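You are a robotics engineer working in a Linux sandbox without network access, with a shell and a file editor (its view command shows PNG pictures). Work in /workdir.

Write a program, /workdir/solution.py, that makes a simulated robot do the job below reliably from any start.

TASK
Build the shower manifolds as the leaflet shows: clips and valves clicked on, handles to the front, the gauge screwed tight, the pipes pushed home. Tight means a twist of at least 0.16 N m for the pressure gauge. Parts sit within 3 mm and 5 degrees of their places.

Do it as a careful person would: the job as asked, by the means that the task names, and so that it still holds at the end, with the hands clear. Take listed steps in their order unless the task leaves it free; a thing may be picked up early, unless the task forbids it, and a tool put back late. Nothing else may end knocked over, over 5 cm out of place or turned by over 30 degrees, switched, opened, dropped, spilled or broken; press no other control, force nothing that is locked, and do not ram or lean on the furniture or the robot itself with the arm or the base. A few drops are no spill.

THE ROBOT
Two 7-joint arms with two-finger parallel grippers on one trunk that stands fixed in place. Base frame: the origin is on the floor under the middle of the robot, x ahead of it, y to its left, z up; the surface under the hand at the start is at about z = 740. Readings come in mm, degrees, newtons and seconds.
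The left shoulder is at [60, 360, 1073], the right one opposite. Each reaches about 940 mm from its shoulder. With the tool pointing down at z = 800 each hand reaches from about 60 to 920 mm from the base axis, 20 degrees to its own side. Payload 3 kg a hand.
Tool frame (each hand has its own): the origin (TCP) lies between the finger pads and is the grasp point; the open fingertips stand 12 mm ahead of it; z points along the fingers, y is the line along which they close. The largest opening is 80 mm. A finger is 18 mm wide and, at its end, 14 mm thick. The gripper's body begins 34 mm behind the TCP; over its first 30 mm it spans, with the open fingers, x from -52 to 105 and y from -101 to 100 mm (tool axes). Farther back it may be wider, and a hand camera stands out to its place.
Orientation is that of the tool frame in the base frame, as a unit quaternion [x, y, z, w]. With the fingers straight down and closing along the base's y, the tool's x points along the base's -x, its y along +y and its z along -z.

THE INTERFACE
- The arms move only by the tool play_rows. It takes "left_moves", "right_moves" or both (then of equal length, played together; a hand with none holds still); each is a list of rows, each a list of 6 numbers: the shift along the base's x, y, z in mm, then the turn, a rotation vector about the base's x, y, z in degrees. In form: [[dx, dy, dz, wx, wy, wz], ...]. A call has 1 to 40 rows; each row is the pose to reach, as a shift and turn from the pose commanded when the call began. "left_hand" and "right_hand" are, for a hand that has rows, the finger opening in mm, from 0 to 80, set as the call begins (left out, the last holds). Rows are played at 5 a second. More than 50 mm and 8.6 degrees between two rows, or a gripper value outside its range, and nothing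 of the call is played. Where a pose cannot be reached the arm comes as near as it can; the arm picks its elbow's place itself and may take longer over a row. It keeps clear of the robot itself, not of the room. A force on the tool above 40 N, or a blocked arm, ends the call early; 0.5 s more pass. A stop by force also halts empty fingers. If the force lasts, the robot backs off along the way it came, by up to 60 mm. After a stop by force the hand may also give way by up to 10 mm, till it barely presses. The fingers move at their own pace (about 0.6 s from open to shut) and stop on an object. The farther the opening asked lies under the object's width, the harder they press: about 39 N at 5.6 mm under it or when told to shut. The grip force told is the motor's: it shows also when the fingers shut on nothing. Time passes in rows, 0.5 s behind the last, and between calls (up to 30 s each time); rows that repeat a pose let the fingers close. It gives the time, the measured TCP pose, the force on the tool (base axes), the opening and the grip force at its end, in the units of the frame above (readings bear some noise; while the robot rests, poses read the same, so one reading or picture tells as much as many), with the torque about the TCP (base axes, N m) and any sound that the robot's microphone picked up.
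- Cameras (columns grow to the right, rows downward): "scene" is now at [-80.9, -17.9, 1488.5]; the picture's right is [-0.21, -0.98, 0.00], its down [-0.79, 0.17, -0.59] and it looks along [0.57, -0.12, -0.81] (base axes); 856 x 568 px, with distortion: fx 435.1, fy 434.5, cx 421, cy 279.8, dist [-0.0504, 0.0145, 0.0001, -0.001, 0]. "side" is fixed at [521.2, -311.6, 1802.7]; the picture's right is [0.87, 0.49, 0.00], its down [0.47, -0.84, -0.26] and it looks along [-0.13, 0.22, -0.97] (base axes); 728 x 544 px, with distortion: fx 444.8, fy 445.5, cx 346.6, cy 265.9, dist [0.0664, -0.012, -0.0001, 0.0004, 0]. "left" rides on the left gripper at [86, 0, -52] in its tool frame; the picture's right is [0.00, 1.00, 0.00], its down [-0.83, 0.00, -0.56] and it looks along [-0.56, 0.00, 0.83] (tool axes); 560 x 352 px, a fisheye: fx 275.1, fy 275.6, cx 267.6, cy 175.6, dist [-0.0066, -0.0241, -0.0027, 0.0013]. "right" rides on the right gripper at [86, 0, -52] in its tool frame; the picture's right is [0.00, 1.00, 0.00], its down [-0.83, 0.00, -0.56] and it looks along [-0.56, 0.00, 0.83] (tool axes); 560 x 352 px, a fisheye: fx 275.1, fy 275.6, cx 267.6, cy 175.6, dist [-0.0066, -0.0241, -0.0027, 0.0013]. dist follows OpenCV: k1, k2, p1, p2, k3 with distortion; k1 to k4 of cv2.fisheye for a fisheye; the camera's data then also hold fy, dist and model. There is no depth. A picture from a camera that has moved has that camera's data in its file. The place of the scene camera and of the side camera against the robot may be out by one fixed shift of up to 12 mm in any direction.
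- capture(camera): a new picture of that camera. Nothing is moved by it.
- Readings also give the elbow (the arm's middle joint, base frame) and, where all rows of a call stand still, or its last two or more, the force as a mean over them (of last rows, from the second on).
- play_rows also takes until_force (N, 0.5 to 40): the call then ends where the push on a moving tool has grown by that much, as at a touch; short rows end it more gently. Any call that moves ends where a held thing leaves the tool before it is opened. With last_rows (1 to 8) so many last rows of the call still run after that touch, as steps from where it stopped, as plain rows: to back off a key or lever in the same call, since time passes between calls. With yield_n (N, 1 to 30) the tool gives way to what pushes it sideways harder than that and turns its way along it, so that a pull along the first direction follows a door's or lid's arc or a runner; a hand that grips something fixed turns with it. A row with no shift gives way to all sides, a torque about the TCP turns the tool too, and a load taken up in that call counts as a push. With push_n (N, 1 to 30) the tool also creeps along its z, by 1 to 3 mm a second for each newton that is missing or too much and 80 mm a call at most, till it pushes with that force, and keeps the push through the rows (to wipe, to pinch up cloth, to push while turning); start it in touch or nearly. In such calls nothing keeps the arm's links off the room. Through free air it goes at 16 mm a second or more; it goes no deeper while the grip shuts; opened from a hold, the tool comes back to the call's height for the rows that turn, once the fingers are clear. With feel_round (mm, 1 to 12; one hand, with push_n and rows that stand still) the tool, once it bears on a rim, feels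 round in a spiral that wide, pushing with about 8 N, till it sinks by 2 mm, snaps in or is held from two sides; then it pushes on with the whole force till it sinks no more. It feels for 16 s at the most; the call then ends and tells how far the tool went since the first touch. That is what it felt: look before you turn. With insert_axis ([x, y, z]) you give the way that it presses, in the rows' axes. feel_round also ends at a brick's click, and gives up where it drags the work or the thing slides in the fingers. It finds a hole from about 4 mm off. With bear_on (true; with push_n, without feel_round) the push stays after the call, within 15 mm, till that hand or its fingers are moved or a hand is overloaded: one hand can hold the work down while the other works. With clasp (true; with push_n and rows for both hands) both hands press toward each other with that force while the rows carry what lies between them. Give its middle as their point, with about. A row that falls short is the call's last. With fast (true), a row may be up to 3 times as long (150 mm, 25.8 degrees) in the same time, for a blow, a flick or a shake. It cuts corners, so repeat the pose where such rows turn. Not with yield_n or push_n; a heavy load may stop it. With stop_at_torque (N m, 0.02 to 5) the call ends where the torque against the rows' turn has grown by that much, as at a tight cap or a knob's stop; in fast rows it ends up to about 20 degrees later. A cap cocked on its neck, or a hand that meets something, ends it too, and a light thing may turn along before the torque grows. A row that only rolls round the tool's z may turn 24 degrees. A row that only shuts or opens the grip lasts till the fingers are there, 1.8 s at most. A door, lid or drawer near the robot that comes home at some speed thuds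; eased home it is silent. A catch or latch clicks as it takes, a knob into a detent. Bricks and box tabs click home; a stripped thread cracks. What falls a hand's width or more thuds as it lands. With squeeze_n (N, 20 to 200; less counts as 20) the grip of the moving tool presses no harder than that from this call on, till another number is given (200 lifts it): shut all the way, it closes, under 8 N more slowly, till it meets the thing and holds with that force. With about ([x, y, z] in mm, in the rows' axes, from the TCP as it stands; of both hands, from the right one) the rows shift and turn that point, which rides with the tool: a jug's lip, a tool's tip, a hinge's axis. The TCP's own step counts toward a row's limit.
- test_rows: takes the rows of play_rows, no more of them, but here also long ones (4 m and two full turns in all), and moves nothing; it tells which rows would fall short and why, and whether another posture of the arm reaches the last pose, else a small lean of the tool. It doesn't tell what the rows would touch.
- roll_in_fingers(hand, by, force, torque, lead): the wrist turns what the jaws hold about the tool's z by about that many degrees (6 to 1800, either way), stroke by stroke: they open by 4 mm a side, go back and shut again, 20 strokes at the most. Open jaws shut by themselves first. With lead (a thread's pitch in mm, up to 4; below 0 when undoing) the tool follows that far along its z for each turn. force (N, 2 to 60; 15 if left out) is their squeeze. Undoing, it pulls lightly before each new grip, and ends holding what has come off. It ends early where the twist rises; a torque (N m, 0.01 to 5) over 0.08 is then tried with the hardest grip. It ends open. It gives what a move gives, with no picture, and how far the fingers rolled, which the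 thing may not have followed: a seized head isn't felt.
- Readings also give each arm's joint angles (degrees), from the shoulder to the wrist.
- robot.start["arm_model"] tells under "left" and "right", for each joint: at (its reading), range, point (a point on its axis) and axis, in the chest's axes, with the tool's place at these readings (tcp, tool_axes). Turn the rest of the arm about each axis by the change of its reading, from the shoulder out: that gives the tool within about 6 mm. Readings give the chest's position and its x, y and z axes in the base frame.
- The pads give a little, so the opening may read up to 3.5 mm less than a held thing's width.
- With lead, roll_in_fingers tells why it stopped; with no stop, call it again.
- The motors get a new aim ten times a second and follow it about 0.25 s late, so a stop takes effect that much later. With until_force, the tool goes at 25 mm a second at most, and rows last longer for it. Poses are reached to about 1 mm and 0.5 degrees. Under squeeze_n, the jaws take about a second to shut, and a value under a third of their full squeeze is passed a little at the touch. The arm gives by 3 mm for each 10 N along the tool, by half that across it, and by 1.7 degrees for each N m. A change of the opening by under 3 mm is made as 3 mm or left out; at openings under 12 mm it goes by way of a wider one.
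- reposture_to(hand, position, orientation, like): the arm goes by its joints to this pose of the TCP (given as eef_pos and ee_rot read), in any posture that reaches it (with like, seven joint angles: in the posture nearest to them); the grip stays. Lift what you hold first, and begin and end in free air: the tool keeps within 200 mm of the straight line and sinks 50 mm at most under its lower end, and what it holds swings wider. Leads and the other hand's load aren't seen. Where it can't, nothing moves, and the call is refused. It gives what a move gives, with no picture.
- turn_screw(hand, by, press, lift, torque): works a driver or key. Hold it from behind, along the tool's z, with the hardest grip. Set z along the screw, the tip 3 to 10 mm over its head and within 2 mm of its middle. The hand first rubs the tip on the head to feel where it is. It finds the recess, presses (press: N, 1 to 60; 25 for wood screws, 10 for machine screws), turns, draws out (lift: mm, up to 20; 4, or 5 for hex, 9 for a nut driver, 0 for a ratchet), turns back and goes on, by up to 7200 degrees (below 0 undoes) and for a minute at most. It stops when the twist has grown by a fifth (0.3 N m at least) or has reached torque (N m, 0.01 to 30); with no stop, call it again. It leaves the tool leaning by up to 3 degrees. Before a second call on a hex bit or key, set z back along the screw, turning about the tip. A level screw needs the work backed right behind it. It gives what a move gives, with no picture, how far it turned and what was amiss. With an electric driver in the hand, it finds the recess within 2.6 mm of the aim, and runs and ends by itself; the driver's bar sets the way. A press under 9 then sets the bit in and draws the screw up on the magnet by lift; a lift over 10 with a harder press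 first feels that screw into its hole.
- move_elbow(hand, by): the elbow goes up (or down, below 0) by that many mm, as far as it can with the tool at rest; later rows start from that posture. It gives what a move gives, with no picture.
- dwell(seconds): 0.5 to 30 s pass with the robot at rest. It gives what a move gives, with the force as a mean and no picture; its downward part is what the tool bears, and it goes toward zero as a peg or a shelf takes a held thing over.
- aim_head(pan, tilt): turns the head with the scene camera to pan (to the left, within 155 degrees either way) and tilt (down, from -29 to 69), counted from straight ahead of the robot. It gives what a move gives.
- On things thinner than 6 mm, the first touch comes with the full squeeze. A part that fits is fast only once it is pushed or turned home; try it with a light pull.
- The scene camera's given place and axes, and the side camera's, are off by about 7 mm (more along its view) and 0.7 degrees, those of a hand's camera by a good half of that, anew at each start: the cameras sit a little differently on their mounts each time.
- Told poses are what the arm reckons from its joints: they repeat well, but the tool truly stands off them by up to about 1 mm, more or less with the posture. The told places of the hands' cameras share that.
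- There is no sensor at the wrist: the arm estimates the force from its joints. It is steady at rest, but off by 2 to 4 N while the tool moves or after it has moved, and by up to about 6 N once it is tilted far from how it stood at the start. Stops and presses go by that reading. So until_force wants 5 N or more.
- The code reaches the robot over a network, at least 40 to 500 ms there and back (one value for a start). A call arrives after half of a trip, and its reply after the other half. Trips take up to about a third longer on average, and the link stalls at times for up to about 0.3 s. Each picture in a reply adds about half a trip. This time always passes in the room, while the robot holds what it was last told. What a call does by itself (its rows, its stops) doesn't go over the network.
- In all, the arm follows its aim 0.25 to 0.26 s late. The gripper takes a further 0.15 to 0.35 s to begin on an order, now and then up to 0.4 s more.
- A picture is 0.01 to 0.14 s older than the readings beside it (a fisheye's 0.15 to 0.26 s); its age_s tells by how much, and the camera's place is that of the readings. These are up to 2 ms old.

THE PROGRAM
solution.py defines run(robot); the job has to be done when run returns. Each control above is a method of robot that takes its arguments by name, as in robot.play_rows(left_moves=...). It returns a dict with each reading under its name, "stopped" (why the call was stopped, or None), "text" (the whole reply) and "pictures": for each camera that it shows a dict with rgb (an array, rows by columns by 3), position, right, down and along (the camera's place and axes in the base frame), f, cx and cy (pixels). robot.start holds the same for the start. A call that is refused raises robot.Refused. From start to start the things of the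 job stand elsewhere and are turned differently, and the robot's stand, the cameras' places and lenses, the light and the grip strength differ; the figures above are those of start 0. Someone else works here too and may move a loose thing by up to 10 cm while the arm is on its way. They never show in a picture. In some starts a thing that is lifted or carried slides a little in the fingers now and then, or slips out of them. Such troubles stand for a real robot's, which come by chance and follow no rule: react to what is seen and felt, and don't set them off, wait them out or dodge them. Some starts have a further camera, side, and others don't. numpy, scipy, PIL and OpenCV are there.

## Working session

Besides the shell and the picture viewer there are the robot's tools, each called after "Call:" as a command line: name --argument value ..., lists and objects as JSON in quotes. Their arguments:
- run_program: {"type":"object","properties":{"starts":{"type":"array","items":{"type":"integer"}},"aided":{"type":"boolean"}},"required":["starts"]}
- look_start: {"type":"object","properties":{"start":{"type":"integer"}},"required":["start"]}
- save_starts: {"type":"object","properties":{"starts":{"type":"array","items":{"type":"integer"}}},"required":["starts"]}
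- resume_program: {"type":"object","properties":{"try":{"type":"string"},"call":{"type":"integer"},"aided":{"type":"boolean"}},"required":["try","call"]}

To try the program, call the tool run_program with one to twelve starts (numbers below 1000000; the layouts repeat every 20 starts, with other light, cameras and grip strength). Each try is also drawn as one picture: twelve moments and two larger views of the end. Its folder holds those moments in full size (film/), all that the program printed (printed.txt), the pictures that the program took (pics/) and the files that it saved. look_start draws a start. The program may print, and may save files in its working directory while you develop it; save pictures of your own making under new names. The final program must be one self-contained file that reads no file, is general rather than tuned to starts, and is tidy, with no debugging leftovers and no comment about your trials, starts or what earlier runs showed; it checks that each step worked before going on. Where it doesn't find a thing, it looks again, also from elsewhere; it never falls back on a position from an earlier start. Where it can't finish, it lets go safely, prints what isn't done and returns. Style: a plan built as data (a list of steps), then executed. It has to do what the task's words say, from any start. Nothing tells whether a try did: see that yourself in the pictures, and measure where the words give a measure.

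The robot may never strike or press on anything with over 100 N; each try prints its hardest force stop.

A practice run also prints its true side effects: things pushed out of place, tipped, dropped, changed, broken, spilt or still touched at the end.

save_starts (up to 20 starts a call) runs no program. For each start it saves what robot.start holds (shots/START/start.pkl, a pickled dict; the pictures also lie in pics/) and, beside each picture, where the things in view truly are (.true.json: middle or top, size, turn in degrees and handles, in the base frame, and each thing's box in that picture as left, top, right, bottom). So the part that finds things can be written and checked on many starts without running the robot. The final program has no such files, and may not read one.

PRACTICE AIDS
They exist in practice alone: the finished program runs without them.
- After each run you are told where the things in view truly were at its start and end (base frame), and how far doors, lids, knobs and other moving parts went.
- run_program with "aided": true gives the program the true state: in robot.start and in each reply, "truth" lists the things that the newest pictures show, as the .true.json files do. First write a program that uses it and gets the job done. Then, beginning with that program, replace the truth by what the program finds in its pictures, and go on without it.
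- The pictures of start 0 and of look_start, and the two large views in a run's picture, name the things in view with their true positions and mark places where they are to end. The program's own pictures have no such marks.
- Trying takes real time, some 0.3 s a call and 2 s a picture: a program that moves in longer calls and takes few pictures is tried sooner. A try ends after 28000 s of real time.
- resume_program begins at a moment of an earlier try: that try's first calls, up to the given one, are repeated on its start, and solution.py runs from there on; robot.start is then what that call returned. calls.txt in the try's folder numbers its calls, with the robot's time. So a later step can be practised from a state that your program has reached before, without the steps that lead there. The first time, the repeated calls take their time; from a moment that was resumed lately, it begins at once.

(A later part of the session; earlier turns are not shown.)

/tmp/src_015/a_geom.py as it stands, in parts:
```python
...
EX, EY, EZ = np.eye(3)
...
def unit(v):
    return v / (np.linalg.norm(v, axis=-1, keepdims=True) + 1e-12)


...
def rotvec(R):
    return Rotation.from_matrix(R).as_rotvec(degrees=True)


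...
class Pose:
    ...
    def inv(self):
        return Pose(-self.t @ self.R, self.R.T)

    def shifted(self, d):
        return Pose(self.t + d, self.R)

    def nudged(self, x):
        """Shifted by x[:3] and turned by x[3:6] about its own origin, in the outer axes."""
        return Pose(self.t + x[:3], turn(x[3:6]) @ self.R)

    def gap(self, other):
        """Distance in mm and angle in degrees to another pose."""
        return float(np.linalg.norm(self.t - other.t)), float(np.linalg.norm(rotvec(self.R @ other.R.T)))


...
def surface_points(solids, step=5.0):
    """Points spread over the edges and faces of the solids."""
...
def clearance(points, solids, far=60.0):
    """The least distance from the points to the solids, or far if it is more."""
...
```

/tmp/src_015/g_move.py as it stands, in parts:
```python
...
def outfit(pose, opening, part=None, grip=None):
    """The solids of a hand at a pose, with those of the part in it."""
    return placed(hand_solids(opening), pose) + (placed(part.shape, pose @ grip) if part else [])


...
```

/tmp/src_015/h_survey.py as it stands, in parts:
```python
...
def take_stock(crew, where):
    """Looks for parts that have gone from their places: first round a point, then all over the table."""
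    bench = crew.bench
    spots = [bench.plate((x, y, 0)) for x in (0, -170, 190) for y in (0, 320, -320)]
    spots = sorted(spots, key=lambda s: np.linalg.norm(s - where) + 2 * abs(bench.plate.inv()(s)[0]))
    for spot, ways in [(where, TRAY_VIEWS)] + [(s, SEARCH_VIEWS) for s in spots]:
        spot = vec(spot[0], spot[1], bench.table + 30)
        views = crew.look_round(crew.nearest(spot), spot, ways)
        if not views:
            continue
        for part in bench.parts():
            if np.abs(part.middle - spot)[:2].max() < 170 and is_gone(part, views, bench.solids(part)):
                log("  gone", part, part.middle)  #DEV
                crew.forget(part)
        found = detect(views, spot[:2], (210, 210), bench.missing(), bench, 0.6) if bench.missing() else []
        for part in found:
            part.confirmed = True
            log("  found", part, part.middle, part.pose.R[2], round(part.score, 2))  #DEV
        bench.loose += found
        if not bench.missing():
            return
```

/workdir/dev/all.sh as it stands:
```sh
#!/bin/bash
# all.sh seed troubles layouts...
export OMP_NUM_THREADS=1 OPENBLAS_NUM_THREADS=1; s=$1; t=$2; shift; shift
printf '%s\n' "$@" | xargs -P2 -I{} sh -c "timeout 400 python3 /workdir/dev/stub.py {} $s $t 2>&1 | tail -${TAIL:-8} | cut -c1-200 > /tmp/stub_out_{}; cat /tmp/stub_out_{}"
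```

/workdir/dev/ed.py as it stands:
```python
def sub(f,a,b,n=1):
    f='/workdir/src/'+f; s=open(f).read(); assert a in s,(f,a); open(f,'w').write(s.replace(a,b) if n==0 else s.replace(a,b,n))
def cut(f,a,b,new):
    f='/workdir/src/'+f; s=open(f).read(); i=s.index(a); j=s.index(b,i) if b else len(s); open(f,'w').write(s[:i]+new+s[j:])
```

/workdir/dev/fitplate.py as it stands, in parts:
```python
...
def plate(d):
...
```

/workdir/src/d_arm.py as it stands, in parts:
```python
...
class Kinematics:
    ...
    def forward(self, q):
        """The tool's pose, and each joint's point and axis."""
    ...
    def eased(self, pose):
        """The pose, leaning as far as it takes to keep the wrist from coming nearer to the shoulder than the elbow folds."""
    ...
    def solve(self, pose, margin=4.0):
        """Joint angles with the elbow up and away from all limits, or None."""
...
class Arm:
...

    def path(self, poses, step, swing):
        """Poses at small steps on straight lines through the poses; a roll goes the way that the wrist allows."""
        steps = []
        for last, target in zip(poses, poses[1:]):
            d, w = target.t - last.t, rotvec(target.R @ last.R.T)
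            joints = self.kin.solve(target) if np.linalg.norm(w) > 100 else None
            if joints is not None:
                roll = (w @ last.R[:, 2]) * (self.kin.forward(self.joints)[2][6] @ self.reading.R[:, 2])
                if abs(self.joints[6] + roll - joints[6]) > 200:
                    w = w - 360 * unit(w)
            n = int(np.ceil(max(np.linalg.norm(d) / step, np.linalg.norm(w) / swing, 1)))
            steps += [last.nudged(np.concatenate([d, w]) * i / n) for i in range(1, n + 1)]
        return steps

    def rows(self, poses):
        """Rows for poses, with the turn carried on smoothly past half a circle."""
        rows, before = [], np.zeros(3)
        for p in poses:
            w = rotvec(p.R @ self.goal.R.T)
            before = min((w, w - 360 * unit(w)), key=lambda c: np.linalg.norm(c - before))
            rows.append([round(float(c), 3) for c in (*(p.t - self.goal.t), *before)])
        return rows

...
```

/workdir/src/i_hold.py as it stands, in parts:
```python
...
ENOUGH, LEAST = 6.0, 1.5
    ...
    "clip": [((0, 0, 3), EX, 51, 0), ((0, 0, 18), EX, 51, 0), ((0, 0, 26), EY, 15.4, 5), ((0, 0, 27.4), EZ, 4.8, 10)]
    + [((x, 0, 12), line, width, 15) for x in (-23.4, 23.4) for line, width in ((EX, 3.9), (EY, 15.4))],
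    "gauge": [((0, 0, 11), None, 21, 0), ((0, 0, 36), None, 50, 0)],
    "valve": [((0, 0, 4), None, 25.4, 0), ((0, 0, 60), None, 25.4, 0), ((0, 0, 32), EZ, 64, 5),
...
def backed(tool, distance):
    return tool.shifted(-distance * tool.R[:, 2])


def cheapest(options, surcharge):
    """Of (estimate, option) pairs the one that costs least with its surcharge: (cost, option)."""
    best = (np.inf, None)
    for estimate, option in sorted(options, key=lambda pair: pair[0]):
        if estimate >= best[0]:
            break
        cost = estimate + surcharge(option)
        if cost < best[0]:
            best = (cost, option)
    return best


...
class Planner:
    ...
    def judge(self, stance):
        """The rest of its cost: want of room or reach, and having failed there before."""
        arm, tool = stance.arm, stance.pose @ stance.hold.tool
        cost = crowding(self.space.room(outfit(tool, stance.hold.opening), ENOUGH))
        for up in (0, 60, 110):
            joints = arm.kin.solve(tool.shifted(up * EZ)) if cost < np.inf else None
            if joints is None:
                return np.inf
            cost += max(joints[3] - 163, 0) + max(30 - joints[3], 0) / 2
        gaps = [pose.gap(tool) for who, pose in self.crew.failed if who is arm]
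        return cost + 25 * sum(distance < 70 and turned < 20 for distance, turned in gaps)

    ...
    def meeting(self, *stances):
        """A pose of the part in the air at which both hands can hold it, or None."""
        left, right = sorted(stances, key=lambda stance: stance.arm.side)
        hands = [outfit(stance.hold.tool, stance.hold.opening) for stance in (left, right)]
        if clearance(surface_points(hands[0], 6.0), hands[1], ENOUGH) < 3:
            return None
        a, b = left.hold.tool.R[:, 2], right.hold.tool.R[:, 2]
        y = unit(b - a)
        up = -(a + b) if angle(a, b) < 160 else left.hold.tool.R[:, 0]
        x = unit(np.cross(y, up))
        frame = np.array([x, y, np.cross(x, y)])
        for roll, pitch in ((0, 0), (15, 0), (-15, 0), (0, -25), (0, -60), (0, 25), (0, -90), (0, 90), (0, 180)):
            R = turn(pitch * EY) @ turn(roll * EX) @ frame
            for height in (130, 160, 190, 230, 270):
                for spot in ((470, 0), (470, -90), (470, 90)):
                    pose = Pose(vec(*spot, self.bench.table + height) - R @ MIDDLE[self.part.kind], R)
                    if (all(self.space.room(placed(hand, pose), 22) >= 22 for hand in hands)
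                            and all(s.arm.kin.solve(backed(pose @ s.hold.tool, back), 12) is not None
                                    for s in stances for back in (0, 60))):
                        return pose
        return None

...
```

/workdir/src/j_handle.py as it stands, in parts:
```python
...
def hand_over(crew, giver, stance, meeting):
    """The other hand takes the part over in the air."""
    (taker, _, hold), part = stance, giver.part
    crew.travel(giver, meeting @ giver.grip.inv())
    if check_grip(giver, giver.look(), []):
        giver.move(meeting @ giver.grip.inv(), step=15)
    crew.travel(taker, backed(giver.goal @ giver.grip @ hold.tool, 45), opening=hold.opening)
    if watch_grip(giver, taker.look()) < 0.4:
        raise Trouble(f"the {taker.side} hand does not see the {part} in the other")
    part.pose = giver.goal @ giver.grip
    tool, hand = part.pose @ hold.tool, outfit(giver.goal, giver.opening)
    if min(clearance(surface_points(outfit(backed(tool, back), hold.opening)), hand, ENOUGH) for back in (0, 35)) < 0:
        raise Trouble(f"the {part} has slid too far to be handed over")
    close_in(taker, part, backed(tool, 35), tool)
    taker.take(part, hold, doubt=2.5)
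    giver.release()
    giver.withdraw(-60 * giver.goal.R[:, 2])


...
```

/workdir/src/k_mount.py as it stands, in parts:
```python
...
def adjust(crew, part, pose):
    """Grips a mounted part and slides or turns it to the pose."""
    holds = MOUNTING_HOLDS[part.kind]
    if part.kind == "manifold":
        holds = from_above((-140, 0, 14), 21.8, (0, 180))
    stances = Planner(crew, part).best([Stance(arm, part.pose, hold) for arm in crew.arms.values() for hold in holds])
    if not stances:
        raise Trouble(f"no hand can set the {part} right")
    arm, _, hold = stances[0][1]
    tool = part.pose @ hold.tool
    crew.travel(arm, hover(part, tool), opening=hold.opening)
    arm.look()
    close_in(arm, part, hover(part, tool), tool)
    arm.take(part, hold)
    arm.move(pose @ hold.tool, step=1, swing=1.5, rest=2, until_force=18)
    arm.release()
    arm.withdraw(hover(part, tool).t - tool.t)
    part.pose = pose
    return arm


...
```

```bash
cd /workdir && cat dev/stub.py && cat dev/hooks.py
```

```text
"""offline stand-in: python3 dev/stub.py LAYOUT [seed] [troubles]"""
import sys,os,json,glob,pickle,time
n=int(sys.argv[1]); seed=int(sys.argv[2]) if len(sys.argv)>2 else 0; TR=float(sys.argv[3]) if len(sys.argv)>3 else 0
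d=f'/tmp/stub/{n}_{seed}'; os.makedirs(d,exist_ok=True); os.chdir(d)
for f in glob.glob('*.pkl'): os.remove(f)
for f in sorted(glob.glob('/workdir/src/[a-y]_*.py'))+['/workdir/dev/hooks.py','/workdir/src/z_plan.py']: exec(compile(open(f).read(),f,'exec'))
cv2.setNumThreads(1)
rng=np.random.default_rng(seed+100*n)
RGB=dict(pale=(205,205,205),red=(140,35,35),blue=(45,65,130),brass=(150,115,35),copper=(165,90,55),white=(205,205,205),grey=(130,135,140),black=(25,25,28),wood=(175,145,100),hole=(20,15,20),cloth=(170,85,45),unseen=(120,100,50),hand=(150,150,152))
def recol(S,c): return [Solid(s.round,c if s.colour=='unseen' else s.colour,s.pose,s.half) for s in S]
class Refused(Exception): pass
class Sim:
    Refused=Refused
    def __init__(s):
        st=s.start=pickle.load(open(f'/workdir/shots/{n}/start.pkl','rb'))
        T={}
        for f in glob.glob(f'/workdir/shots/{n}/pics/*.true.json'):
            for t in json.load(open(f))['things']: T[(t['name'],tuple(t['centre']))]=t
        T=list(T.values()); g=lambda k:[t for t in T if k in t['name']]
        p=g('pipe')[0]; yaw=p['yaw']+90; R=turn(yaw*EZ); c=np.mean([t['centre'] for t in g('blue pipe')],0)-R@vec(45,0,45)
        right=Pose(c,R); h=g('hot man')[0]; R=turn(h['yaw']*EZ); left=Pose(vec(*h['centre'])-R@vec(-7,75.5,33),R)
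        plate,_=spot_plate([View(st['pictures']['scene'])],(500,-50),(350,550),746)
        plate=level((*((left.t+right.t)/2+plate.R@vec(17,5,0))[:2]*0.3+0.7*plate.t[:2],746),heading(plate.R[:,0]))
        b=s.b=Bench(plate); b.trays=dict(left=left,right=right); s.snapped=set()
        for t in T:
            k=next(k for k in SOLIDS if k in t['name']); col='white' if k=='clip' else 'red' if t['name'][:3] in('hot','red') else 'blue'
            if t['tilt']<20: R=turn((t['yaw']+(0 if k=='manifold' else 90))*EZ)
            elif k=='clip': R=turn((t['yaw']+90)*EZ)@RESTS[k][1][0].R
            else: R=turn((t['yaw']+180)*EZ)@RESTS[k][1][0].R@(END_FOR_END.R if rng.random()<.6 else np.eye(3))
            if k=='valve' and t['tilt']<20 and os.environ.get('FLIP') and not hasattr(s,'fl'): s.fl=1; R=R@END_FOR_END.R
            P=POINTS[k]; q=Part(k,col,Pose(vec(*t['centre'])-R@((P.min(0)+P.max(0))/2),R)); q.pose.t[2]+=(757.4 if k=='manifold' else 752)-q.points[:,2].min(); b.loose.append(q)
        b.loose.append(Part('gauge','black',Pose(right((-30,-75,0)))))
        s.fixed=[box('wood',(-165,165),(-115,115),(-12,0)).at(p) for p in (left,right)]+placed([box("wood",(x-5,x+5),(-30,105),(0,RAIL)) for x in(-56,84)],left)+placed([rod("wood",5.5,(0,13),2,(x,y,0)) for x,y in PEGS],right)+recol(placed(PLATE,plate),'grey')
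        heap=[rod('cloth',r,(-12,z),2,(265,-70,0)).at(left) for r,z in((62,45),(40,70))]; s.fixed+=heap; b.clutter=surface_points(heap,8)
        s.kin={k:Kinematics(st,k) for k in('left','right')}
        for k in s.kin.values(): k.range[2]=(-45,45)
        s.pose={k:Pose(st[k+'_eef_pos'],Rotation.from_quat(st[k+'_ee_rot']).as_matrix()) for k in s.kin}
        s.q={k:np.array(st[k+'_joint angles']) for k in s.kin}; s.op={k:80.0 for k in s.kin}; s.held={k:None for k in s.kin}
        s.mount={k:Pose().nudged(rng.normal(size=6)*vec(2,2,2,.2,.2,.2)) for k in s.kin}; s.clock=0; s.heard=False; s.rays={}; s.hits=set(); s.calls=0
    def reply(s,stopped=None,**kw):
        s.calls+=1; r=dict(stopped=stopped,text='heard: snap' if s.heard else '',clock=s.clock,pictures={},**kw); s.heard=False
        for k,p in s.pose.items():
            r.update({k+'_eef_pos':p.t+rng.normal(size=3)*.2,k+'_ee_rot':Rotation.from_matrix(p.R).as_quat(),k+'_force':[0,0,0],k+'_wrist_torque':[0,0,0],k+'_joint angles':s.q[k],k+'_opening':round(s.op[k],1),k+'_gripper_force':0})
        return r
    def capture(s,camera):
        s.clock+=.3; pic=dict(s.start['pictures'][camera])
        if camera!='scene':
            told=s.pose[camera]@CAMERA; pic.update(position=told.t,right=told.R[:,0],down=told.R[:,1],along=told.R[:,2]); v=View(pic,s.mount[camera]); H,W=v.rgb.shape[:2]
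            if camera not in s.rays: s.rays[camera]=v.rays(np.stack(np.meshgrid(np.arange(W),np.arange(H)),-1).reshape(-1,2))@v.pose.R
            rays=s.rays[camera]@v.pose.R.T; o='left' if camera=='right' else 'right'
            S=s.fixed+[x for p in s.b.loose for x in p.solids]+recol(placed(pad_solids(s.op[camera]),s.pose[camera]),'hand')+recol(placed(hand_solids(s.op[camera])[4:5],s.pose[camera]),'hand')+recol(placed(hand_solids(s.op[o]),s.pose[o]),'hand')
            S=[x for x in S if (x.pose.t-v.pose.t)@v.pose.R[:,2]>-np.linalg.norm(x.half)]
            dep,idx=cast(S,v.pose.t,rays); pal=np.array([RGB[x.colour] for x in S]+[(100,80,72)],np.float32)
            im=pal[idx]
            for i,x in enumerate(S):
                if x.colour=='pale' and (idx==i).any(): im[idx==i]*=(0.72+x.normals(v.pose.t+rays[idx==i]*dep[idx==i][:,None])@vec(.1,.05,.28))[:,None]
            pic['rgb']=np.clip(cv2.GaussianBlur(im.reshape(H,W,3),(0,0),.8)+rng.normal(size=(H,W,3))*2,0,255).astype(np.uint8)
        r=s.reply(); r['pictures']={camera:pic}; return r
    def aim_head(s,**k): return s.reply()
    def rows(s,kw):
        k='left' if 'left_moves' in kw else 'right'; assert 1<=len(kw[k+'_moves'])<=40
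        return k,[s.pose[k].nudged(np.array(r,float)) for r in kw[k+'_moves']]
    def test_rows(s,**kw):
        k,P=s.rows(kw); q=s.q[k]
        for p in P:
            q2=s.kin[k].solve(p,1.0)
            if q2 is None or abs(q2[6]-q[6])>120: return dict(text='falls short')
            q=q2
        return dict(text='ok')
    def reposture_to(s,hand,position,orientation,like=None):
        p=Pose(position,Rotation.from_quat(orientation).as_matrix()); q=s.kin[hand].solve(p,1.0)
        if q is None: raise Refused('no')
        s.put(hand,p); s.q[hand]=q; s.clock+=4; return s.reply()
    def put(s,k,p):
        s.pose[k]=p
        if s.held[k]: s.held[k][0].pose=p@s.held[k][1]
    def seat_of(s,part,pose):
        for st in PLAN:
            if st.sort==part.sort and (not st.base or st.base in s.b.mounted):
                off=min((s.b.seat(st).inv()@pose@g for g in GUISES[part.kind]+[END_FOR_END]*(part.kind=='valve')),key=lambda p:-p.R[2,2]+p.gap(Pose())[1]/1e4)
                if np.hypot(*off.t[:2])<7 and -5<off.t[2]<32 and off.R[2,2]>.98: return st,off
        return None,None
    def blocked(s,k,p,force):
        if s.held[k]:
            part,g=s.held[k][:2]; pose=p@g
            if pose.t[2]>=part.pose.t[2]: return False
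            st,off=s.seat_of(part,pose)
            if st:
                h=off.t[2]; e=abs(off.t[1]) if part.kind=='manifold' else np.hypot(*off.t[:2]); m=JOINTS[part.kind].mouth
                if h<m and s.seat_of(part,part.pose)[1] is not None and s.seat_of(part,part.pose)[1].t[2]>=m and e>.9: return True
                need={'valve':20 if h<5 else 8 if h<13 else 0,'clip':15 if h<1.3 else 0,'gauge':99 if h<7 else 0}.get(part.kind,0)
                if part.kind=='valve' and pose.R[2,2]<0: need=0
                if need>force or h<-.3: return True
                if need>=15 and part not in s.snapped: s.snapped.add(part); s.heard=True
                return False
            P=pose(POINTS[part.kind]); return (P[:,2]-s.b.floor(P)).min()<0
        if s.op[k]<3:
            for part in s.b.mounted.values():
                top=part.pose((0,0,POINTS[part.kind][:,2].max())); tip=p((0,0,12))
                if np.hypot(*(top-tip)[:2])<8 and tip[2]<top[2] and part.kind!='manifold' and top[2]-tip[2]<6:
                    st,off=s.seat_of(part,part.pose)
                    if force>=20 and part not in s.snapped: part.pose=part.pose.shifted(-off.t[2]*EZ); s.snapped.add(part); s.heard=True
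                    return True
        return False
    def collide(s,k):
        o='left' if k=='right' else 'right'; mine=s.held[k] and s.held[k][0]
        hand=outfit(s.pose[k],s.op[k]); things=[(str(p),p.points) for p in s.b.loose if p is not mine and np.linalg.norm(p.middle-s.pose[k].t)<330]+[('fixed',s.b.obstacles(*s.b.loose))]
        if np.linalg.norm(s.pose[o].t-s.pose[k].t)<300: things.append(('hand',surface_points(outfit(s.pose[o],s.op[o]),8)))
        free=mine and not s.seat_of(mine,mine.pose)[0]
        for name,P in things:
            gap=Space(s.b,P).room(hand,2)
            if free and name!='hand': gap=min(gap,clearance(P,mine.solids,2)+3)
            if gap<-.7 and not(s.op[k]<3 and gap>-5) and (name,s.calls) not in s.hits: s.hits.add((name,s.calls)); log('!! COLLISION',k,name,round(gap,1),s.pose[k].t); print('COLLISION',k,name,round(gap,1))
    def fall(s,part,scatter):
        if scatter:
            for _ in range(200):
                r=RESTS[part.kind][0 if part.kind=='manifold' else rng.integers(len(RESTS[part.kind])) if part.kind in('clip','gauge') else 1][0]@(END_FOR_END if part.kind=='valve' and rng.random()<.5 else Pose())
                xy=part.middle+rng.normal(size=3)*scatter*(1+_/50); z=float(s.b.floor(xy)); pose=level((*xy[:2],z),rng.uniform(0,360))@r; P=pose(POINTS[part.kind])
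                if s.b.floor(P).max()<=z and clearance(P,s.b.solids(part)+s.fixed[2:15]+s.fixed[-2:],5)>3: part.pose=pose; return
        P=part.points; part.pose=part.pose.shifted(-(P[:,2]-s.b.floor(P)).min()*EZ)
    def grip(s,k,w):
        o='left' if k=='right' else 'right'
        if s.held[k] and w>s.op[k]:
            part=s.held[k][0]; s.held[k]=None
            if not(s.held[o] and s.held[o][0] is part):
                st,off=s.seat_of(part,part.pose)
                if st and off.t[2]<JOINTS[part.kind].mouth-1:
                    z=0 if part in s.snapped or part.kind in('manifold','pipe') else 1.3 if part.kind=='clip' else off.t[2]
                    part.pose=s.b.seat(st)@level((off.t[0]*(part.kind=='manifold'),0,z),heading(off.R[:,0])*(part.kind=='valve')); s.b.mounted[st.name]=part
                else: s.fall(part,0)
        if not s.held[k] and w<s.op[k]:
            for part in s.b.loose:
                P=s.pose[k].inv()(part.points); P=P[(abs(P[:,0])<9)&(P[:,2]>-7)&(P[:,2]<10)&(abs(P[:,1])<s.op[k]/2+1)]
                if len(P) and np.ptp(P[:,1])>w:
                    part.pose=part.pose.shifted(-s.pose[k].R[:,1]*(P[:,1].min()+P[:,1].max())/2); s.held[k]=[part,s.pose[k].inv()@part.pose]; s.op[k]=np.ptp(P[:,1])-.4; return
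        if not s.held[k]: s.op[k]=w
    def play_rows(s,**kw):
        k,P=s.rows(kw); s.clock+=1.1; force=kw.get('until_force') or kw.get('push_n') or 40; o='left' if k=='right' else 'right'
        if k+'_hand' in kw: s.grip(k,kw[k+'_hand'])
        if 'feel_round' in kw:
            st,off=s.seat_of(s.held[k][0],s.held[k][0].pose)
            if st and np.hypot(*off.t[:2])<4: s.put(k,s.pose[k].shifted(-s.b.seat(st).R@vec(*off.t[:2],0))); P=[s.pose[k].shifted(-z*EZ) for z in range(1,30)]
        if TR and not s.held[k] and len(P)>5 and s.clock>110 and rng.random()<TR*.04:
            c=[p for p in s.b.loose if p not in s.b.mounted.values() and p.kind!='manifold' and not(s.held[o] and s.held[o][0] is p)]
            if c:
                part=min(c,key=lambda p:np.linalg.norm(p.middle-P[-1].t))
                for _ in range(50):
                    pose=part.pose.nudged(vec(*rng.uniform(-70,70,2),0,0,0,rng.uniform(-30,30))); Q=pose(POINTS[part.kind])
                    if np.ptp(s.b.floor(Q))==0 and clearance(Q,s.b.solids(part)+s.fixed[2:15]+s.fixed[-2:],5)>4: part.pose=pose; s.fall(part,0); log('!! MOVED',part,part.middle); print('MOVED',part); break
        last=s.pose[k]
        for p in P:
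            d,a=p.gap(last); assert d<=50 and (a<=8.6 or (a<=24 and d<1)),(d,a); s.clock+=.2
            q=s.kin[k].solve(p,1.0)
            if q is None: log('!! SHORT'); return s.reply()
            s.q[k]=q; m=int(d/(.4 if force<40 else 14))+1
            for i in range(1,m+1):
                pi=last.nudged(np.concatenate([p.t-last.t,rotvec(p.R@last.R.T)])*i/m)
                if s.blocked(k,pi,force): return s.reply('force' if 'push_n' not in kw else None)
                s.put(k,pi)
            if d>.5 or a>.5: s.collide(k)
            last=p
            if TR and s.held[k] and not s.held[o] and d>20:
                u=rng.random()
                if u<TR*.006: x=vec(rng.normal()*2,0,rng.uniform(1,5),0,rng.normal()*5,0); s.held[k][1]=Pose().nudged(x)@s.held[k][1]; log('!! SLID',x); print('SLID',s.held[k][0])
                elif u<TR*.009: part=s.held[k][0]; s.held[k]=None; s.op[k]=0; s.fall(part,40); log('!! DROPPED',part,part.middle,part.pose.R[2]); print('DROPPED',part,part.pose.R[2]); return s.reply('left the tool')
        return s.reply()
    def roll_in_fingers(s,hand,**kw):
        s.grip(hand,0); part=s.held[hand][0]; st,off=s.seat_of(part,part.pose); dz=min(off.t[2],4); s.put(hand,s.pose[hand].shifted(-dz*EZ)); s.grip(hand,74); s.clock+=10+15*dz
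        return s.reply('the twist rose' if dz<4 else None,**{'fingers rolled':dz*240})
class B2(Bench):
    def parts(s,*w): return [p for p in s.loose if p not in w]
sim=Sim(); sim.b.__class__=B2; t0=time.time()
_nv=note_view
if not os.environ.get('PICS'): note_view=lambda a,v:None
run(sim)
bad=[st.name for st in PLAN if st.sort and (st.name not in sim.b.mounted or (JOINTS[st.sort[0]].clicks and sim.b.mounted[st.name] not in sim.snapped))]
bad+=[k+' askew' for k,p in sim.b.mounted.items() if p.kind=='valve' and abs(heading(p.pose.R[:,0])-heading(sim.b.plate.R[:,0]))>5]
L=open('log.txt').read()
print(f'layout {n} seed {seed}: bad {bad} sim {sim.clock:.0f} calls {sim.calls} real {time.time()-t0:.0f} aside {L.count("way ASIDE")} meet {L.count("  meet ")} felt {L.count("  felt")} repost {L.count("reposture")}')
import pickle as _pk, time as _tm
np.set_printoptions(precision=1,suppress=True,linewidth=200)
_LOG=open('log.txt','w'); _N=[0]
def log(*a): print(*a,file=_LOG,flush=True)
def note_move(a,opt):
    r=a.reply
    extra=[l for l in r['text'].split('\n') if l and not l.startswith(('left_','right_','clock','chest','head','left joints','right joints','stopped in'))]
    log(f"  [{r['clock']:.1f}] {a.side[0].upper()} at {a.pose.t} ypr {rotvec(a.pose.R@DOWN.T)} err {a.reading.t-a.aim.t} F {a.force} T {[round(float(t),2) for t in a.torque]} op {a.opening} g {r[a.side+'_gripper_force']} q {a.joints.round().astype(int)} {opt or ''} {(r['stopped'] or '').replace('; the commanded pose now lies on the row','#').split('#')[0].replace('the force on the tool changed by as much as was asked','FORCE')} {extra or ''}")
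def note_view(a,v):
    _N[0]+=1; v.name=f'p{_N[0]:03d}'
    p=dict(v.picture); p['tcp']=a.reading.t; p['R']=a.reading.R; p['open']=a.opening; p['truth']=a.truth; p['mount']=(a.mount.t,a.mount.R); p['side']=a.side
    p['rgb']=None; p['png']=cv2.imencode('.png',v.picture['rgb'])[1]
    _pk.dump(p,open(v.name+'.pkl','wb')); log(f"  [{a.reply['clock']:.1f}] {a.side[0].upper()} picture {v.name} off {v.tool.t-a.goal.t} bias {a.bias}")
class _Count:
    def __init__(s,r,n=0): s.r=r; s.n=n; s.start=r.start; s.Refused=r.Refused
    def __getattr__(s,k):
        f=getattr(s.r,k)
        def g(*a,**kw):
            s.n+=1; return f(*a,**kw)
        return g
def _freeze(o,memo):
    if isinstance(o,_Count): return ('R',)
    if type(o).__name__=='Step': return ('S',o.name)
    if type(o).__name__ in globals() and hasattr(o,'__dict__') and globals()[type(o).__name__] is type(o):
        if id(o) in memo: return ('M',id(o))
        memo[id(o)]=o
        return ('O',id(o),type(o).__name__,{k:_freeze(v,memo) for k,v in o.__dict__.items() if k not in('reply','views','truth')})
    if isinstance(o,list): return ('L',[_freeze(v,memo) for v in o])
    if isinstance(o,tuple): return ('T',[_freeze(v,memo) for v in o])
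    if isinstance(o,dict): return ('D',[(_freeze(k,memo),_freeze(v,memo)) for k,v in o.items()])
    return ('V',o)
def _thaw(f,memo,robot):
    t=f[0]
    if t=='R': return robot
    if t=='S': return next(s for s in PLAN if s.name==f[1])
    if t=='M': return memo[f[1]]
    if t=='O':
        o=memo[f[1]]=object.__new__(globals()[f[2]])
        for k,v in f[3].items(): o.__dict__[k]=_thaw(v,memo,robot)
        return o
    if t=='L': return [_thaw(v,memo,robot) for v in f[1]]
    if t=='T': return tuple(_thaw(v,memo,robot) for v in f[1])
    if t=='D': return {_thaw(k,memo,robot):_thaw(v,memo,robot) for k,v in f[1]}
    return f[1]
def checkpoint(crew,name):
    import zlib
    n=crew.robot.n; log(f'== checkpoint {name} call {n} picture {_N[0]} real {_tm.time()-_T0:.0f} cpu {_tm.process_time():.0f}')
    open(f'ck_{name}.bin','wb').write(zlib.compress(_pk.dumps((n,_N[0],_freeze(crew,{})))))
_RESUME=None; _T0=_tm.time(); _CK=[0]; _STOP=None
def resumed(robot):
    if not _RESUME: return None
    import zlib,base64
    n,_N[0],f=_pk.loads(zlib.decompress(base64.b64decode(_RESUME))); robot.n=n
    crew=_thaw(f,{},robot)
    for a in crew.arms.values():
        a.reply={'clock':0}
        if f'{a.side}_eef_pos' in robot.start: a.read(robot.start)
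    return crew
def dev_start(robot):
    robot=_Count(robot); return resumed(robot) or Crew(robot)
class _Halt(BaseException): pass
def dev_step(crew,step):
    if _STOP and step.name==_STOP: crew.done|={s.name for s in PLAN}; step.action=lambda *a:None
    _CK[0]+=1; checkpoint(crew,f"{_CK[0]}"); log('##',step.name)
```

```bash
cd /workdir && cat > /tmp/p1.py <<'EOF'
import sys; sys.path.insert(0,'/workdir/dev')
from ed import *
cut('d_arm.py','    def path(self','    def rows(self','''    def path(self, poses, step, swing):
        """Poses at small steps on straight lines through the poses; a roll goes the way that the wrist allows."""
        def divided(start, d, w):
            n = int(np.ceil(max(np.linalg.norm(d) / step, np.linalg.norm(w) / swing, 1) - 1e-3))
            return [start.nudged(np.concatenate([d, w]) * i / n) for i in range(1, n + 1)]

        steps = poses[:1]
        for last, target in zip(poses, poses[1:]):
            w = rotvec(target.R @ last.R.T)
            joints = self.kin.solve(self.kin.eased(target)) if np.linalg.norm(w) > 100 else None
            if joints is not None:
                roll = (w @ last.R[:, 2]) * (self.kin.forward(self.joints)[2][6] @ self.reading.R[:, 2])
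                if abs(self.joints[6] + roll - joints[6]) > 200:
                    w = w - 360 * unit(w)
            for pose in map(self.kin.eased, divided(last, target.t - last.t, w)):
                steps += divided(steps[-1], pose.t - steps[-1].t, rotvec(pose.R @ steps[-1].R.T))
        return steps[1:]

''')
sub('i_hold.py','''            joints = arm.kin.solve(tool.shifted(up * EZ)) if cost < np.inf else None
            if joints is None:
                return np.inf
            cost += max(joints[3] - 163, 0) + max(30 - joints[3], 0) / 2
''','''            pose = arm.kin.eased(tool.shifted(up * EZ))
            joints = arm.kin.solve(pose, 2.0) if cost < np.inf and (up or pose.gap(tool)[1] < 0.5) else None
            if joints is None:
                return np.inf
            cost += max(joints[3] - 163, 0) + max(30 - joints[3], 0) / 2 + pose.gap(tool)[1]
''')
sub('i_hold.py','''        hands = [outfit(stance.hold.tool, stance.hold.opening) for stance in (left, right)]
        if clearance(surface_points(hands[0], 6.0), hands[1], ENOUGH) < 3:
            return None
''','''        hands = [outfit(stance.hold.tool, stance.hold.opening) for stance in (left, right)]
        if min(passing(left.hold.tool, left.hold.opening, hands[1]), passing(right.hold.tool, right.hold.opening, hands[0])) < 3:
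            return None
''')
sub('i_hold.py','''def cheapest(options''','''def passing(tool, opening, solids):
    """The least gap to the solids while the hand comes straight in to the pose, or leaves it."""
    points = surface_points(outfit(tool, opening), 6.0)
    return min(clearance(points - back * tool.R[:, 2], solids, ENOUGH) for back in (0, 12, 24, 36, 48))


def cheapest(options''')
sub('j_handle.py','''    tool, hand = part.pose @ hold.tool, outfit(giver.goal, giver.opening)
    if min(clearance(surface_points(outfit(backed(tool, back), hold.opening)), hand, ENOUGH) for back in (0, 35)) < 0:
''','''    tool = part.pose @ hold.tool
    if passing(tool, hold.opening, outfit(giver.goal, giver.opening)) < 0:
''')
sub('h_survey.py','''    spots = sorted(spots, key=lambda s: np.linalg.norm(s - where) + 2 * abs(bench.plate.inv()(s)[0]))
''','''    spots = sorted(spots, key=lambda s: np.linalg.norm(s - where) + 2 * abs(bench.plate.inv()(s)[0]))
    spots += sorted((bench.plate((0, y, 0)) for y in (560, -560)), key=lambda s: np.linalg.norm(s - where))
''')
EOF
python3 /tmp/p1.py && TAIL=12 dev/all.sh 2 1 3 4 10 12
```

```text
MOVED blue valve
DROPPED clip [-1.  0.  0.]
hot right clip: the clip slipped out of the fingers
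hot right clip: the clip has slid too far to be handed over
hot right clip: the clip has slid too far to be handed over
hot right clip: the clip has slid too far to be handed over
hot right clip: the clip has slid too far to be handed over
not done: hot right clip, gauge, red valve 1, red valve 2, blue valve 1, blue valve 2, blue valve 3, red pipe 1, red pipe 2, blue pipe 1, blue pipe 2, blue pipe 3, final check, clearing the hands
SLID clip
layout 4 seed 2: bad ['hot right clip', 'gauge', 'red valve 1', 'red valve 2', 'blue valve 1', 'blue valve 2', 'blue valve 3', 'red pipe 1', 'red pipe 2', 'blue pipe 1', 'blue pipe 2', 'blue pipe 3'] 
hot left clip: the clip is not where it was
MOVED clip
COLLISION left clip -4.9
cold right clip: the fingers missed the clip
SLID red valve
SLID blue valve
DROPPED blue pipe [0. 1. 0.]
blue pipe 2: the blue pipe slipped out of the fingers
MOVED blue pipe
blue pipe 2: the blue pipe is not where it was
MOVED blue pipe
layout 3 seed 2: bad [] sim 781 calls 342 real 55 aside 1 meet 3 felt 0 repost 0
DROPPED clip [-1.  0.  0.]
cold right clip: the clip slipped out of the fingers
cold right clip: the clip has slid too far to be handed over
cold right clip: the clip has slid too far to be handed over
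cold right clip: the clip has slid too far to be handed over
cold right clip: the clip has slid too far to be handed over
not done: cold right clip, hot right clip, gauge, red valve 1, red valve 2, blue valve 1, blue valve 2, blue valve 3, red pipe 1, red pipe 2, blue pipe 1, blue pipe 2, blue pipe 3, final check, cleari
layout 10 seed 2: bad ['cold right clip', 'hot right clip', 'gauge', 'red valve 1', 'red valve 2', 'blue valve 1', 'blue valve 2', 'blue valve 3', 'red pipe 1', 'red pipe 2', 'blue pipe 1', 'blue pipe
DROPPED red manifold [0. 0. 1.]
hot manifold: the red manifold slipped out of the fingers
MOVED blue pipe
SLID clip
gauge: a blue pipe is not where it was
layout 12 seed 2: bad [] sim 787 calls 349 real 50 aside 1 meet 0 felt 0 repost 0
```

```bash
cd /workdir && grep -n -A40 "DROPPED" /tmp/stub/10_2/log.txt | grep -v "\] [LR] at\|picture" | cut -c1-220 | head -40; grep -n "  way\|  meet\|  slid\|  grip\|  loose\|  pick" /tmp/stub/10_2/log.txt | tail -14 | cut -c1-220; cat src/b_models.py
```

```text
132:!! DROPPED clip [437.4  37.3 777.9] [-1.  0.  0.]
134-!! TROUBLE cold right clip the clip slipped out of the fingers
139-  found clip [437.5  37.2 778. ] [-1. -0. -0.] 0.93
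141-## cold right clip
142-  way mount clip 152 left right [437.5  37.2 778. ] [ 499.9 -258.9  760.9] [470.  104.  858.7]
145-  pick clip 1.0 [ 0.  -0.1 -0. ] [ 0.1  0.1 -0. ] hold [-23.4   0.   12. ] [-0.  77.9  0. ] 27
150-  grip 0.99 [ 0.1  0.  -0.2] [-0.   0.1  0. ]
151-  loose 0.99 [ 0.1  0.  -0.2] [-0.  0.  0.]
153-  meet 0.96 [0.3 0.1 0.3] [ 0.2 -0.1 -0.1]
154-!! TROUBLE cold right clip the clip has slid too far to be handed over
157-  grip 0.97 [ 0.2 -0.1 -0.3] [-0.1  0.1 -0.1]
158-  loose 0.97 [ 0.3 -0.1 -0.4] [-0.1  0.1 -0.2]
163-## cold right clip
164-  way mount clip 131 left right [463.1  76.5 778. ] [ 499.9 -258.9  760.9] [470.  104.  858.7]
166-  pick clip 1.0 [-0.1  0.   0.2] [0. 0. 0.] hold [-23.4   0.   12. ] [-0. 78.  0.] 27
171-  grip 0.98 [-0.2 -0.   0.3] [ 0.  0. -0.]
172-  loose 0.98 [-0.4 -0.   0.4] [ 0.   0.1 -0. ]
185:  way mount clip 131 left right [463.1  76.5 778. ] [ 499.9 -258.9  760.9] [470.  104.  858.7]
187:  pick clip 1.0 [-0.2  0.1 -0. ] [-0.1 -0.   0.2] hold [-23.4   0.   12. ] [-0. 78.  0.] 27
192:  grip 0.98 [-0.   0.  -0.2] [-0.   0.1  0. ]
193:  loose 0.98 [-0.   0.  -0.2] [-0.   0.2  0. ]
195:  meet 0.95 [0.2 0.3 0.2] [ 0.6 -0.2 -0.2]
199:  grip 0.97 [ 0.1 -0.2 -0.2] [-0.2  0.2 -0.2]
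200:  loose 0.98 [ 0.2 -0.2 -0.3] [-0.3  0.3 -0.3]
206:  way mount clip 131 left right [463.1  76.5 778. ] [ 499.9 -258.9  760.9] [470.  104.  858.7]
208:  pick clip 1.0 [ 0.1 -0.1 -0. ] [-0.1 -0.2  0.2] hold [-23.4   0.   12. ] [-0. 78.  0.] 27
214:  grip 0.98 [ 0.1 -0.  -0.2] [ 0.   0.1 -0.1]
215:  loose 0.98 [ 0.1 -0.  -0.2] [ 0.   0.1 -0.1]
217:  meet 0.97 [0.2 0.2 0.2] [ 0.4 -0.1 -0. ]
221:  grip 0.97 [ 0.1 -0.1 -0.2] [-0.1  0.1 -0.2]
222:  loose 0.97 [ 0.2 -0.1 -0.3] [-0.1  0.1 -0.3]
# ---------------------------------------------------------------- the things

ROW_X = {"red": 55.0, "blue": -55.0}
CRADLE_Y = (92.0, -92.0)
SEAT_Z = 14.0
BAR = 24.0
PITCH = 55.0
PORT_Z = 28.0
STUB_TOP = 48.0
BOARD = 6.0
TRAY = vec(165, 115)
TRAY_HEIGHT = 12.0
RAIL = 8.0


def plate_solids():
    """Origin in the middle of the top face, x from the cold row to the hot row."""
    cradle = [box("black", (-12.65, 12.65), (-8.05, 8.05), (0, 13.75))]
    for a in (-1, 1):
        cradle.append(box("black", (a * 12.65, a * 20.4), (-8.05, 8.05), (0, 37)))
        cradle += [box("black", (a * 20.4, a * 26), (b * 8.6, b * 12.4), (0, 28.5)) for b in (-1, 1)]
    solids = [box("grey", (-109.7, 109.7), (-169.8, 169.8), (-0.5, 0)),
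              box("unseen", (-109.6, 109.6), (-169.7, 169.7), (-BOARD, -0.5))]
    for colour, x in ROW_X.items():
        solids.append(box(colour, (x - 30.1, x + 30.1), (124.9, 165.4), (0, 0.05)))
        for y in CRADLE_Y:
            solids += placed(cradle, Pose((x, y, 0)))
    return solids


def manifold_solids(colour):
    """Origin under the middle port, x from the coloured inlet to the closed end."""
    axis = (0, 0, BAR / 2)
    solids = [box("brass", (-104.5, 104.5), (-11.7, 11.7), (0.3, BAR - 0.3)), rod(colour, 10.9, (-157.7, -118), 0, axis),
              rod("unseen", 14.6, (-118, -104.5), 0, axis), rod("unseen", 14.6, (104.5, 117), 0, axis)]
    for x in (-PITCH / 2, PITCH / 2):
        solids.append(box(colour, (x - 9.2, x + 9.2), (-12, 12), (0, BAR)))
    for x in (-PITCH, 0, PITCH):
        solids.append(rod("brass", 11, (BAR - 0.3, PORT_Z), 2, (x, 0, 0)))
        stud = colour == "red" and x > 0
        solids.append(rod("brass", 5, (PORT_Z, 40), 2, (x, 0, 0)) if stud
                      else rod("copper", 7.3, (PORT_Z, STUB_TOP - 0.4), 2, (x, 0, 0)))
    return solids


def clip_solids(_colour):
    """Origin between the feet, x along the bridge."""
    legs = [box("pale", (s * 21.2, s * 25.9), (-7.3, 7.3), (0.3, 23.8)) for s in (-1, 1)]
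    return legs + [box("pale", (-25.3, 25.3), (-7.3, 7.3), (23.8, 29.7))]


def gauge_solids(colour):
    """Origin under the nut."""
    return [rod(colour, 24.8, (26, 45.8)), rod("white", 22.1, (45, 45.85)), rod("brass", 10.5, (0, 26))]


def valve_solids(colour, waist=31.0):
    """Origin in the lower mouth, the handle toward -x. The brass waist lies a little nearer to the lower end."""
    return [rod(colour, 12.75, (0.1, waist - 11)), rod(colour, 12.75, (waist + 11, 63.9)),
            rod("brass", 11.4, (waist - 11, waist + 11)), rod("brass", 3, (-18, -10), 0, (0, 0, waist)),
            box(colour, (-27, -17), (-4.25, 4.25), (waist - 16.2, waist + 16.2))]


END_FOR_END = Pose((0, 0, 64), turn(180 * EX))


def pipe_solids(colour):
    """Origin in the lower mouth."""
    return [rod(colour, 7.75, (0, 90)), rod("hole", 5.3, (-0.05, 1)), rod("hole", 5.3, (89, 90.05))]


SOLIDS = {"manifold": manifold_solids, "clip": clip_solids, "gauge": gauge_solids,
          "valve": valve_solids, "pipe": pipe_solids}
POINTS = {kind: surface_points(solids("red"), 3.5) for kind, solids in SOLIDS.items()}
PLATE = plate_solids()
PLATE_POINTS = surface_points([s for s in PLATE if s.colour == "black"], 3.0)

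# ---------------------------------------------------------------- the hand

CAMERA = Pose((86, 0, -52), Rotation.from_matrix([[0, -0.8268, -0.5625], [1, 0, 0], [0, -0.5625, 0.8268]]).as_matrix())


def pad_solids(opening):
    """The finger ends as the hand's camera sees them."""
    solids = []
    for s in (-1, 1):
        def across(a, b):
            return s * (opening / 2 + a), s * (opening / 2 + b)

        solids += [box("black", (-10.1, 9), across(0.6, 8.9), (-5.6, 8.6)),
                   box("white", (-10.1, 9), across(8.9, 13.8), (-5.6, 8.6)),
                   box("unseen", (-10, 8), across(-1, 1.5), (-6, 11)),
                   box("unseen", (-10, 10), across(10.5, 30), (-40, -7))]
    return solids


def hand_solids(opening, pad=0.0):
    """Fingers (the first four), body, camera and wrist, as room that the hand takes up."""
    solids = []
    for s in (-1, 1):
        o = opening / 2
        solids += [box("hand", (-9.5 - pad, 9.5 + pad), (s * (o - pad), s * (o + 14 + pad)), (-9 - pad, 11.5)),
                   box("hand", (-10.5, 10.5), (s * (o + 6), s * (o + 26)), (-34, -9))]
    return solids + [box("hand", (-22, 22), (-101, 101), (-100, -34)), box("hand", (-53, -22), (-20, 20), (-92, -46)),
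                     box("hand", (68, 106), (-17, 17), (-72, -34)), box("hand", (22, 75), (-7, 7), (-92, -58)),
                     rod("hand", 52, (-260, -100))]
```

```bash
cd /workdir && cat > /tmp/p2.py <<'EOF'
import sys; sys.path.insert(0,'/workdir/dev')
from ed import *
sub('i_hold.py','''    + [((x, 0, 12), line, width, 15) for x in (-23.4, 23.4) for line, width in ((EX, 3.9), (EY, 15.4))],
''','''    + [((x, 0, z), line, width, 15) for x in (-23.4, 23.4) for z, line, width in ((12, EX, 3.9), (3, EY, 15.4))],
''')
sub('i_hold.py','''        if min(passing(left.hold.tool, left.hold.opening, hands[1]), passing(right.hold.tool, right.hold.opening, hands[0])) < 3:
            return None
''','''        for moving, holding in ((left.hold, right.hold), (right.hold, left.hold)):
            if passing(moving.tool, moving.opening, outfit(holding.tool, holding.width)) < 3:
                return None
''')
EOF
python3 /tmp/p2.py && TAIL=12 dev/all.sh 2 1 4 10 0 1 2 5 6 7 8 9 11 13 14 15 16 17 18 19 | grep -v "^SLID\|^MOVED"
```

```text
DROPPED clip [-1.  0.  0.]
cold right clip: the clip slipped out of the fingers
layout 10 seed 2: bad [] sim 686 calls 288 real 40 aside 1 meet 1 felt 0 repost 0
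hot right clip: the clip slipped out of the fingers
red valve 1: a blue valve is not where it was
red valve 1: the red valve is not where it was
red valve 1: a blue pipe is not where it was
DROPPED red pipe [0. 1. 0.]
red pipe 1: the red pipe slipped out of the fingers
layout 4 seed 2: bad [] sim 837 calls 361 real 55 aside 1 meet 4 felt 0 repost 0
blue valve 3: the fingers missed the blue valve
layout 0 seed 2: bad [] sim 669 calls 285 real 39 aside 1 meet 1 felt 0 repost 0
cold right clip: the fingers missed the clip
layout 1 seed 2: bad [] sim 696 calls 297 real 41 aside 2 meet 1 felt 1 repost 0
red valve 1: the red valve is not where it was
blue valve 1: the blue valve is not where it was
layout 2 seed 2: bad [] sim 680 calls 293 real 40 aside 0 meet 2 felt 0 repost 1
blue valve 2: the blue valve is not where it was
blue valve 2: the blue valve is not where it was
blue valve 3: the blue valve is not where it was
blue pipe 2: the blue pipe is not where it was
blue pipe 2: the blue pipe is not where it was
layout 5 seed 2: bad [] sim 826 calls 363 real 58 aside 2 meet 3 felt 0 repost 1
blue valve 3: the blue valve is not where it was
layout 6 seed 2: bad [] sim 695 calls 292 real 42 aside 1 meet 2 felt 0 repost 0
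red valve 2: the red valve is not where it was
blue valve 1: the blue valve is not where it was
blue valve 1: the fingers missed the blue valve
blue valve 3: no hand can get at a blue valve
blue valve 3: no hand can get at a blue valve
blue valve 3: no hand can get at a blue valve
blue valve 3: no hand can get at a blue valve
blue valve 3: no hand can get at a blue valve
not done: blue valve 3, red pipe 1, red pipe 2, blue pipe 1, blue pipe 2, blue pipe 3, final check, clearing the hands
layout 7 seed 2: bad ['blue valve 3', 'red pipe 1', 'red pipe 2', 'blue pipe 1', 'blue pipe 2', 'blue pipe 3'] sim 913 calls 337 real 53 aside 3 meet 5 felt 1 repost 0
cold right clip: the clip is not where it was
hot right clip: the fingers missed the clip
hot right clip: the clip is not where it was
red valve 1: the fingers missed the red valve
red valve 2: the fingers missed the red valve
layout 8 seed 2: bad [] sim 794 calls 343 real 54 aside 1 meet 2 felt 0 repost 0
blue valve 1: the blue valve is not where it was
layout 9 seed 2: bad [] sim 676 calls 288 real 52 aside 1 meet 1 felt 0 repost 1
gauge: the gauge is not where it was
COLLISION right red valve -0.8
red valve 2: the fingers missed the red valve
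blue pipe 2: the fingers missed the blue pipe
layout 11 seed 2: bad [] sim 714 calls 309 real 44 aside 1 meet 1 felt 0 repost 0
layout 13 seed 2: bad [] sim 651 calls 277 real 39 aside 1 meet 1 felt 0 repost 0
hot left clip: the clip is not where it was
red valve 2: the red valve is not where it was
DROPPED red valve [0.3 1.  0. ]
red valve 2: the red valve slipped out of the fingers
red valve 2: the blue valve is not where it was
layout 14 seed 2: bad [] sim 766 calls 341 real 49 aside 3 meet 2 felt 0 repost 0
hot right clip: the clip is not where it was
layout 16 seed 2: bad [] sim 654 calls 274 real 41 aside 1 meet 1 felt 0 repost 0
DROPPED blue valve [0.3 1.  0. ]
blue valve 1: the blue valve slipped out of the fingers
blue valve 1: the blue valve is not where it was
blue valve 3: the blue valve is not where it was
red pipe 1: the fingers missed the red pipe
layout 15 seed 2: bad [] sim 852 calls 368 real 59 aside 2 meet 4 felt 0 repost 1
hot right clip: the clip is not where it was
blue valve 3: the fingers missed the blue valve
layout 17 seed 2: bad [] sim 718 calls 306 real 45 aside 2 meet 2 felt 1 repost 0
blue valve 1: the blue valve is not where it was
blue valve 1: the fingers missed the blue valve
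layout 18 seed 2: bad [] sim 756 calls 325 real 45 aside 3 meet 1 felt 0 repost 1
DROPPED red manifold [0. 0. 1.]
hot manifold: the red manifold slipped out of the fingers
hot right clip: the fingers missed the clip
DROPPED blue valve [0.3 1.  0. ]
blue valve 2: the blue valve slipped out of the fingers
red pipe 1: the fingers missed the red pipe
layout 19 seed 2: bad [] sim 821 calls 357 real 52 aside 2 meet 2 felt 0 repost 0
```

```bash
cd /workdir && grep -n "!!\|  way\|  found\|examine\|##" /tmp/stub/7_2/log.txt | tail -32 | cut -c1-200; grep -n "  tray\|calibrate" /tmp/stub/7_2/log.txt | cut -c1-120
```

```text
284:!! TROUBLE red valve 2 the red valve is not where it was
288:  found red valve [ 436.9 -482.7  764.7] [ 0.3  1.  -0. ] 1.0
290:## red valve 2
293:  examine 1.0 [ 437.  -482.6  764.7] [0.3 1.  0. ]
295:  way ASIDE blue pipe 32 right right [ 460.  -459.   797.3] [ 443.9 -250.2  746.1] None
307:  way ASIDE blue pipe 58 right right [ 459.  -384.   797.2] [452.9 128.8 752.1] None
319:  way mount red valve 158 right left [ 436.9 -482.6  764.7] [ 498.9 -108.4  788.1] [473.  -17.6 903.5]
348:## blue valve 1
349:  way mount blue valve 35 right right [ 306.2 -536.9  784. ] [388.9 -53.2 788.1] None
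351:!! MOVED blue valve [ 285.  -561.3  783.9]
354:!! TROUBLE blue valve 1 the blue valve is not where it was
358:  found blue valve [ 285.1 -561.3  783.9] [0. 0. 1.] 1.0
360:## blue valve 1
361:  way mount blue valve 39 right right [ 285.1 -561.3  783.9] [388.9 -53.2 788.1] None
364:!! MOVED blue valve [ 227.2 -518.7  771.9]
368:!! TROUBLE blue valve 1 the fingers missed the blue valve
373:  found blue valve [ 227.2 -518.7  772. ] [-0.  0.  1.] 1.0
375:## blue valve 1
376:  way mount blue valve 54 right right [ 305.1 -461.9  784. ] [388.9 -53.2 788.1] None
393:## blue valve 2
396:  examine 0.81 [ 323.1 -404.4  764.6] [ 0.3  1.  -0. ]
398:  way mount blue valve 219 left right [ 321.4 -405.5  764.4] [ 388.9 -108.2  788.1] [470.  112.6 987.4]
426:## blue valve 3
427:!! TROUBLE blue valve 3 no hand can get at a blue valve
432:## blue valve 3
433:!! TROUBLE blue valve 3 no hand can get at a blue valve
438:## blue valve 3
439:!! TROUBLE blue valve 3 no hand can get at a blue valve
444:## blue valve 3
445:!! TROUBLE blue valve 3 no hand can get at a blue valve
450:## blue valve 3
451:!! TROUBLE blue valve 3 no hand can get at a blue valve
9:  calibrate right 1.0 [ 443.9 -108.2  746.1] [-0. -0.  0.] [ 0.2  2.5 -0.2] [-0.1  0.1  0.2] [0. 0. 0. 0. 0. 0. 0. 0. 
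10:  calibrate right 1.0 [ 443.9 -108.2  746.1] [-0. -0.  0.] [ 0.3  2.4 -0.2] [-0.1  0.1  0.2] [-0.   0.  -0.  -0.   0.
14:  tray right [ 415.  -460.2  752.1] 1.0 0.8
21:  calibrate left 1.0 [ 443.9 -108.2  746.1] [-0.  0. -0.] [ 2.5 -4.1  1.5] [-0.2  0.3  0.4] [0. 0. 0. 0. 0. 0. 0. 0. 
22:  calibrate left 1.0 [ 443.9 -108.2  746.1] [-0.  0. -0.] [ 2.5 -4.1  1.4] [-0.2  0.2  0.4] [ 0.   0.  -0.  -0.  -0. 
26:  tray left [452.9 203.8 752.1] 0.0 0.88
```

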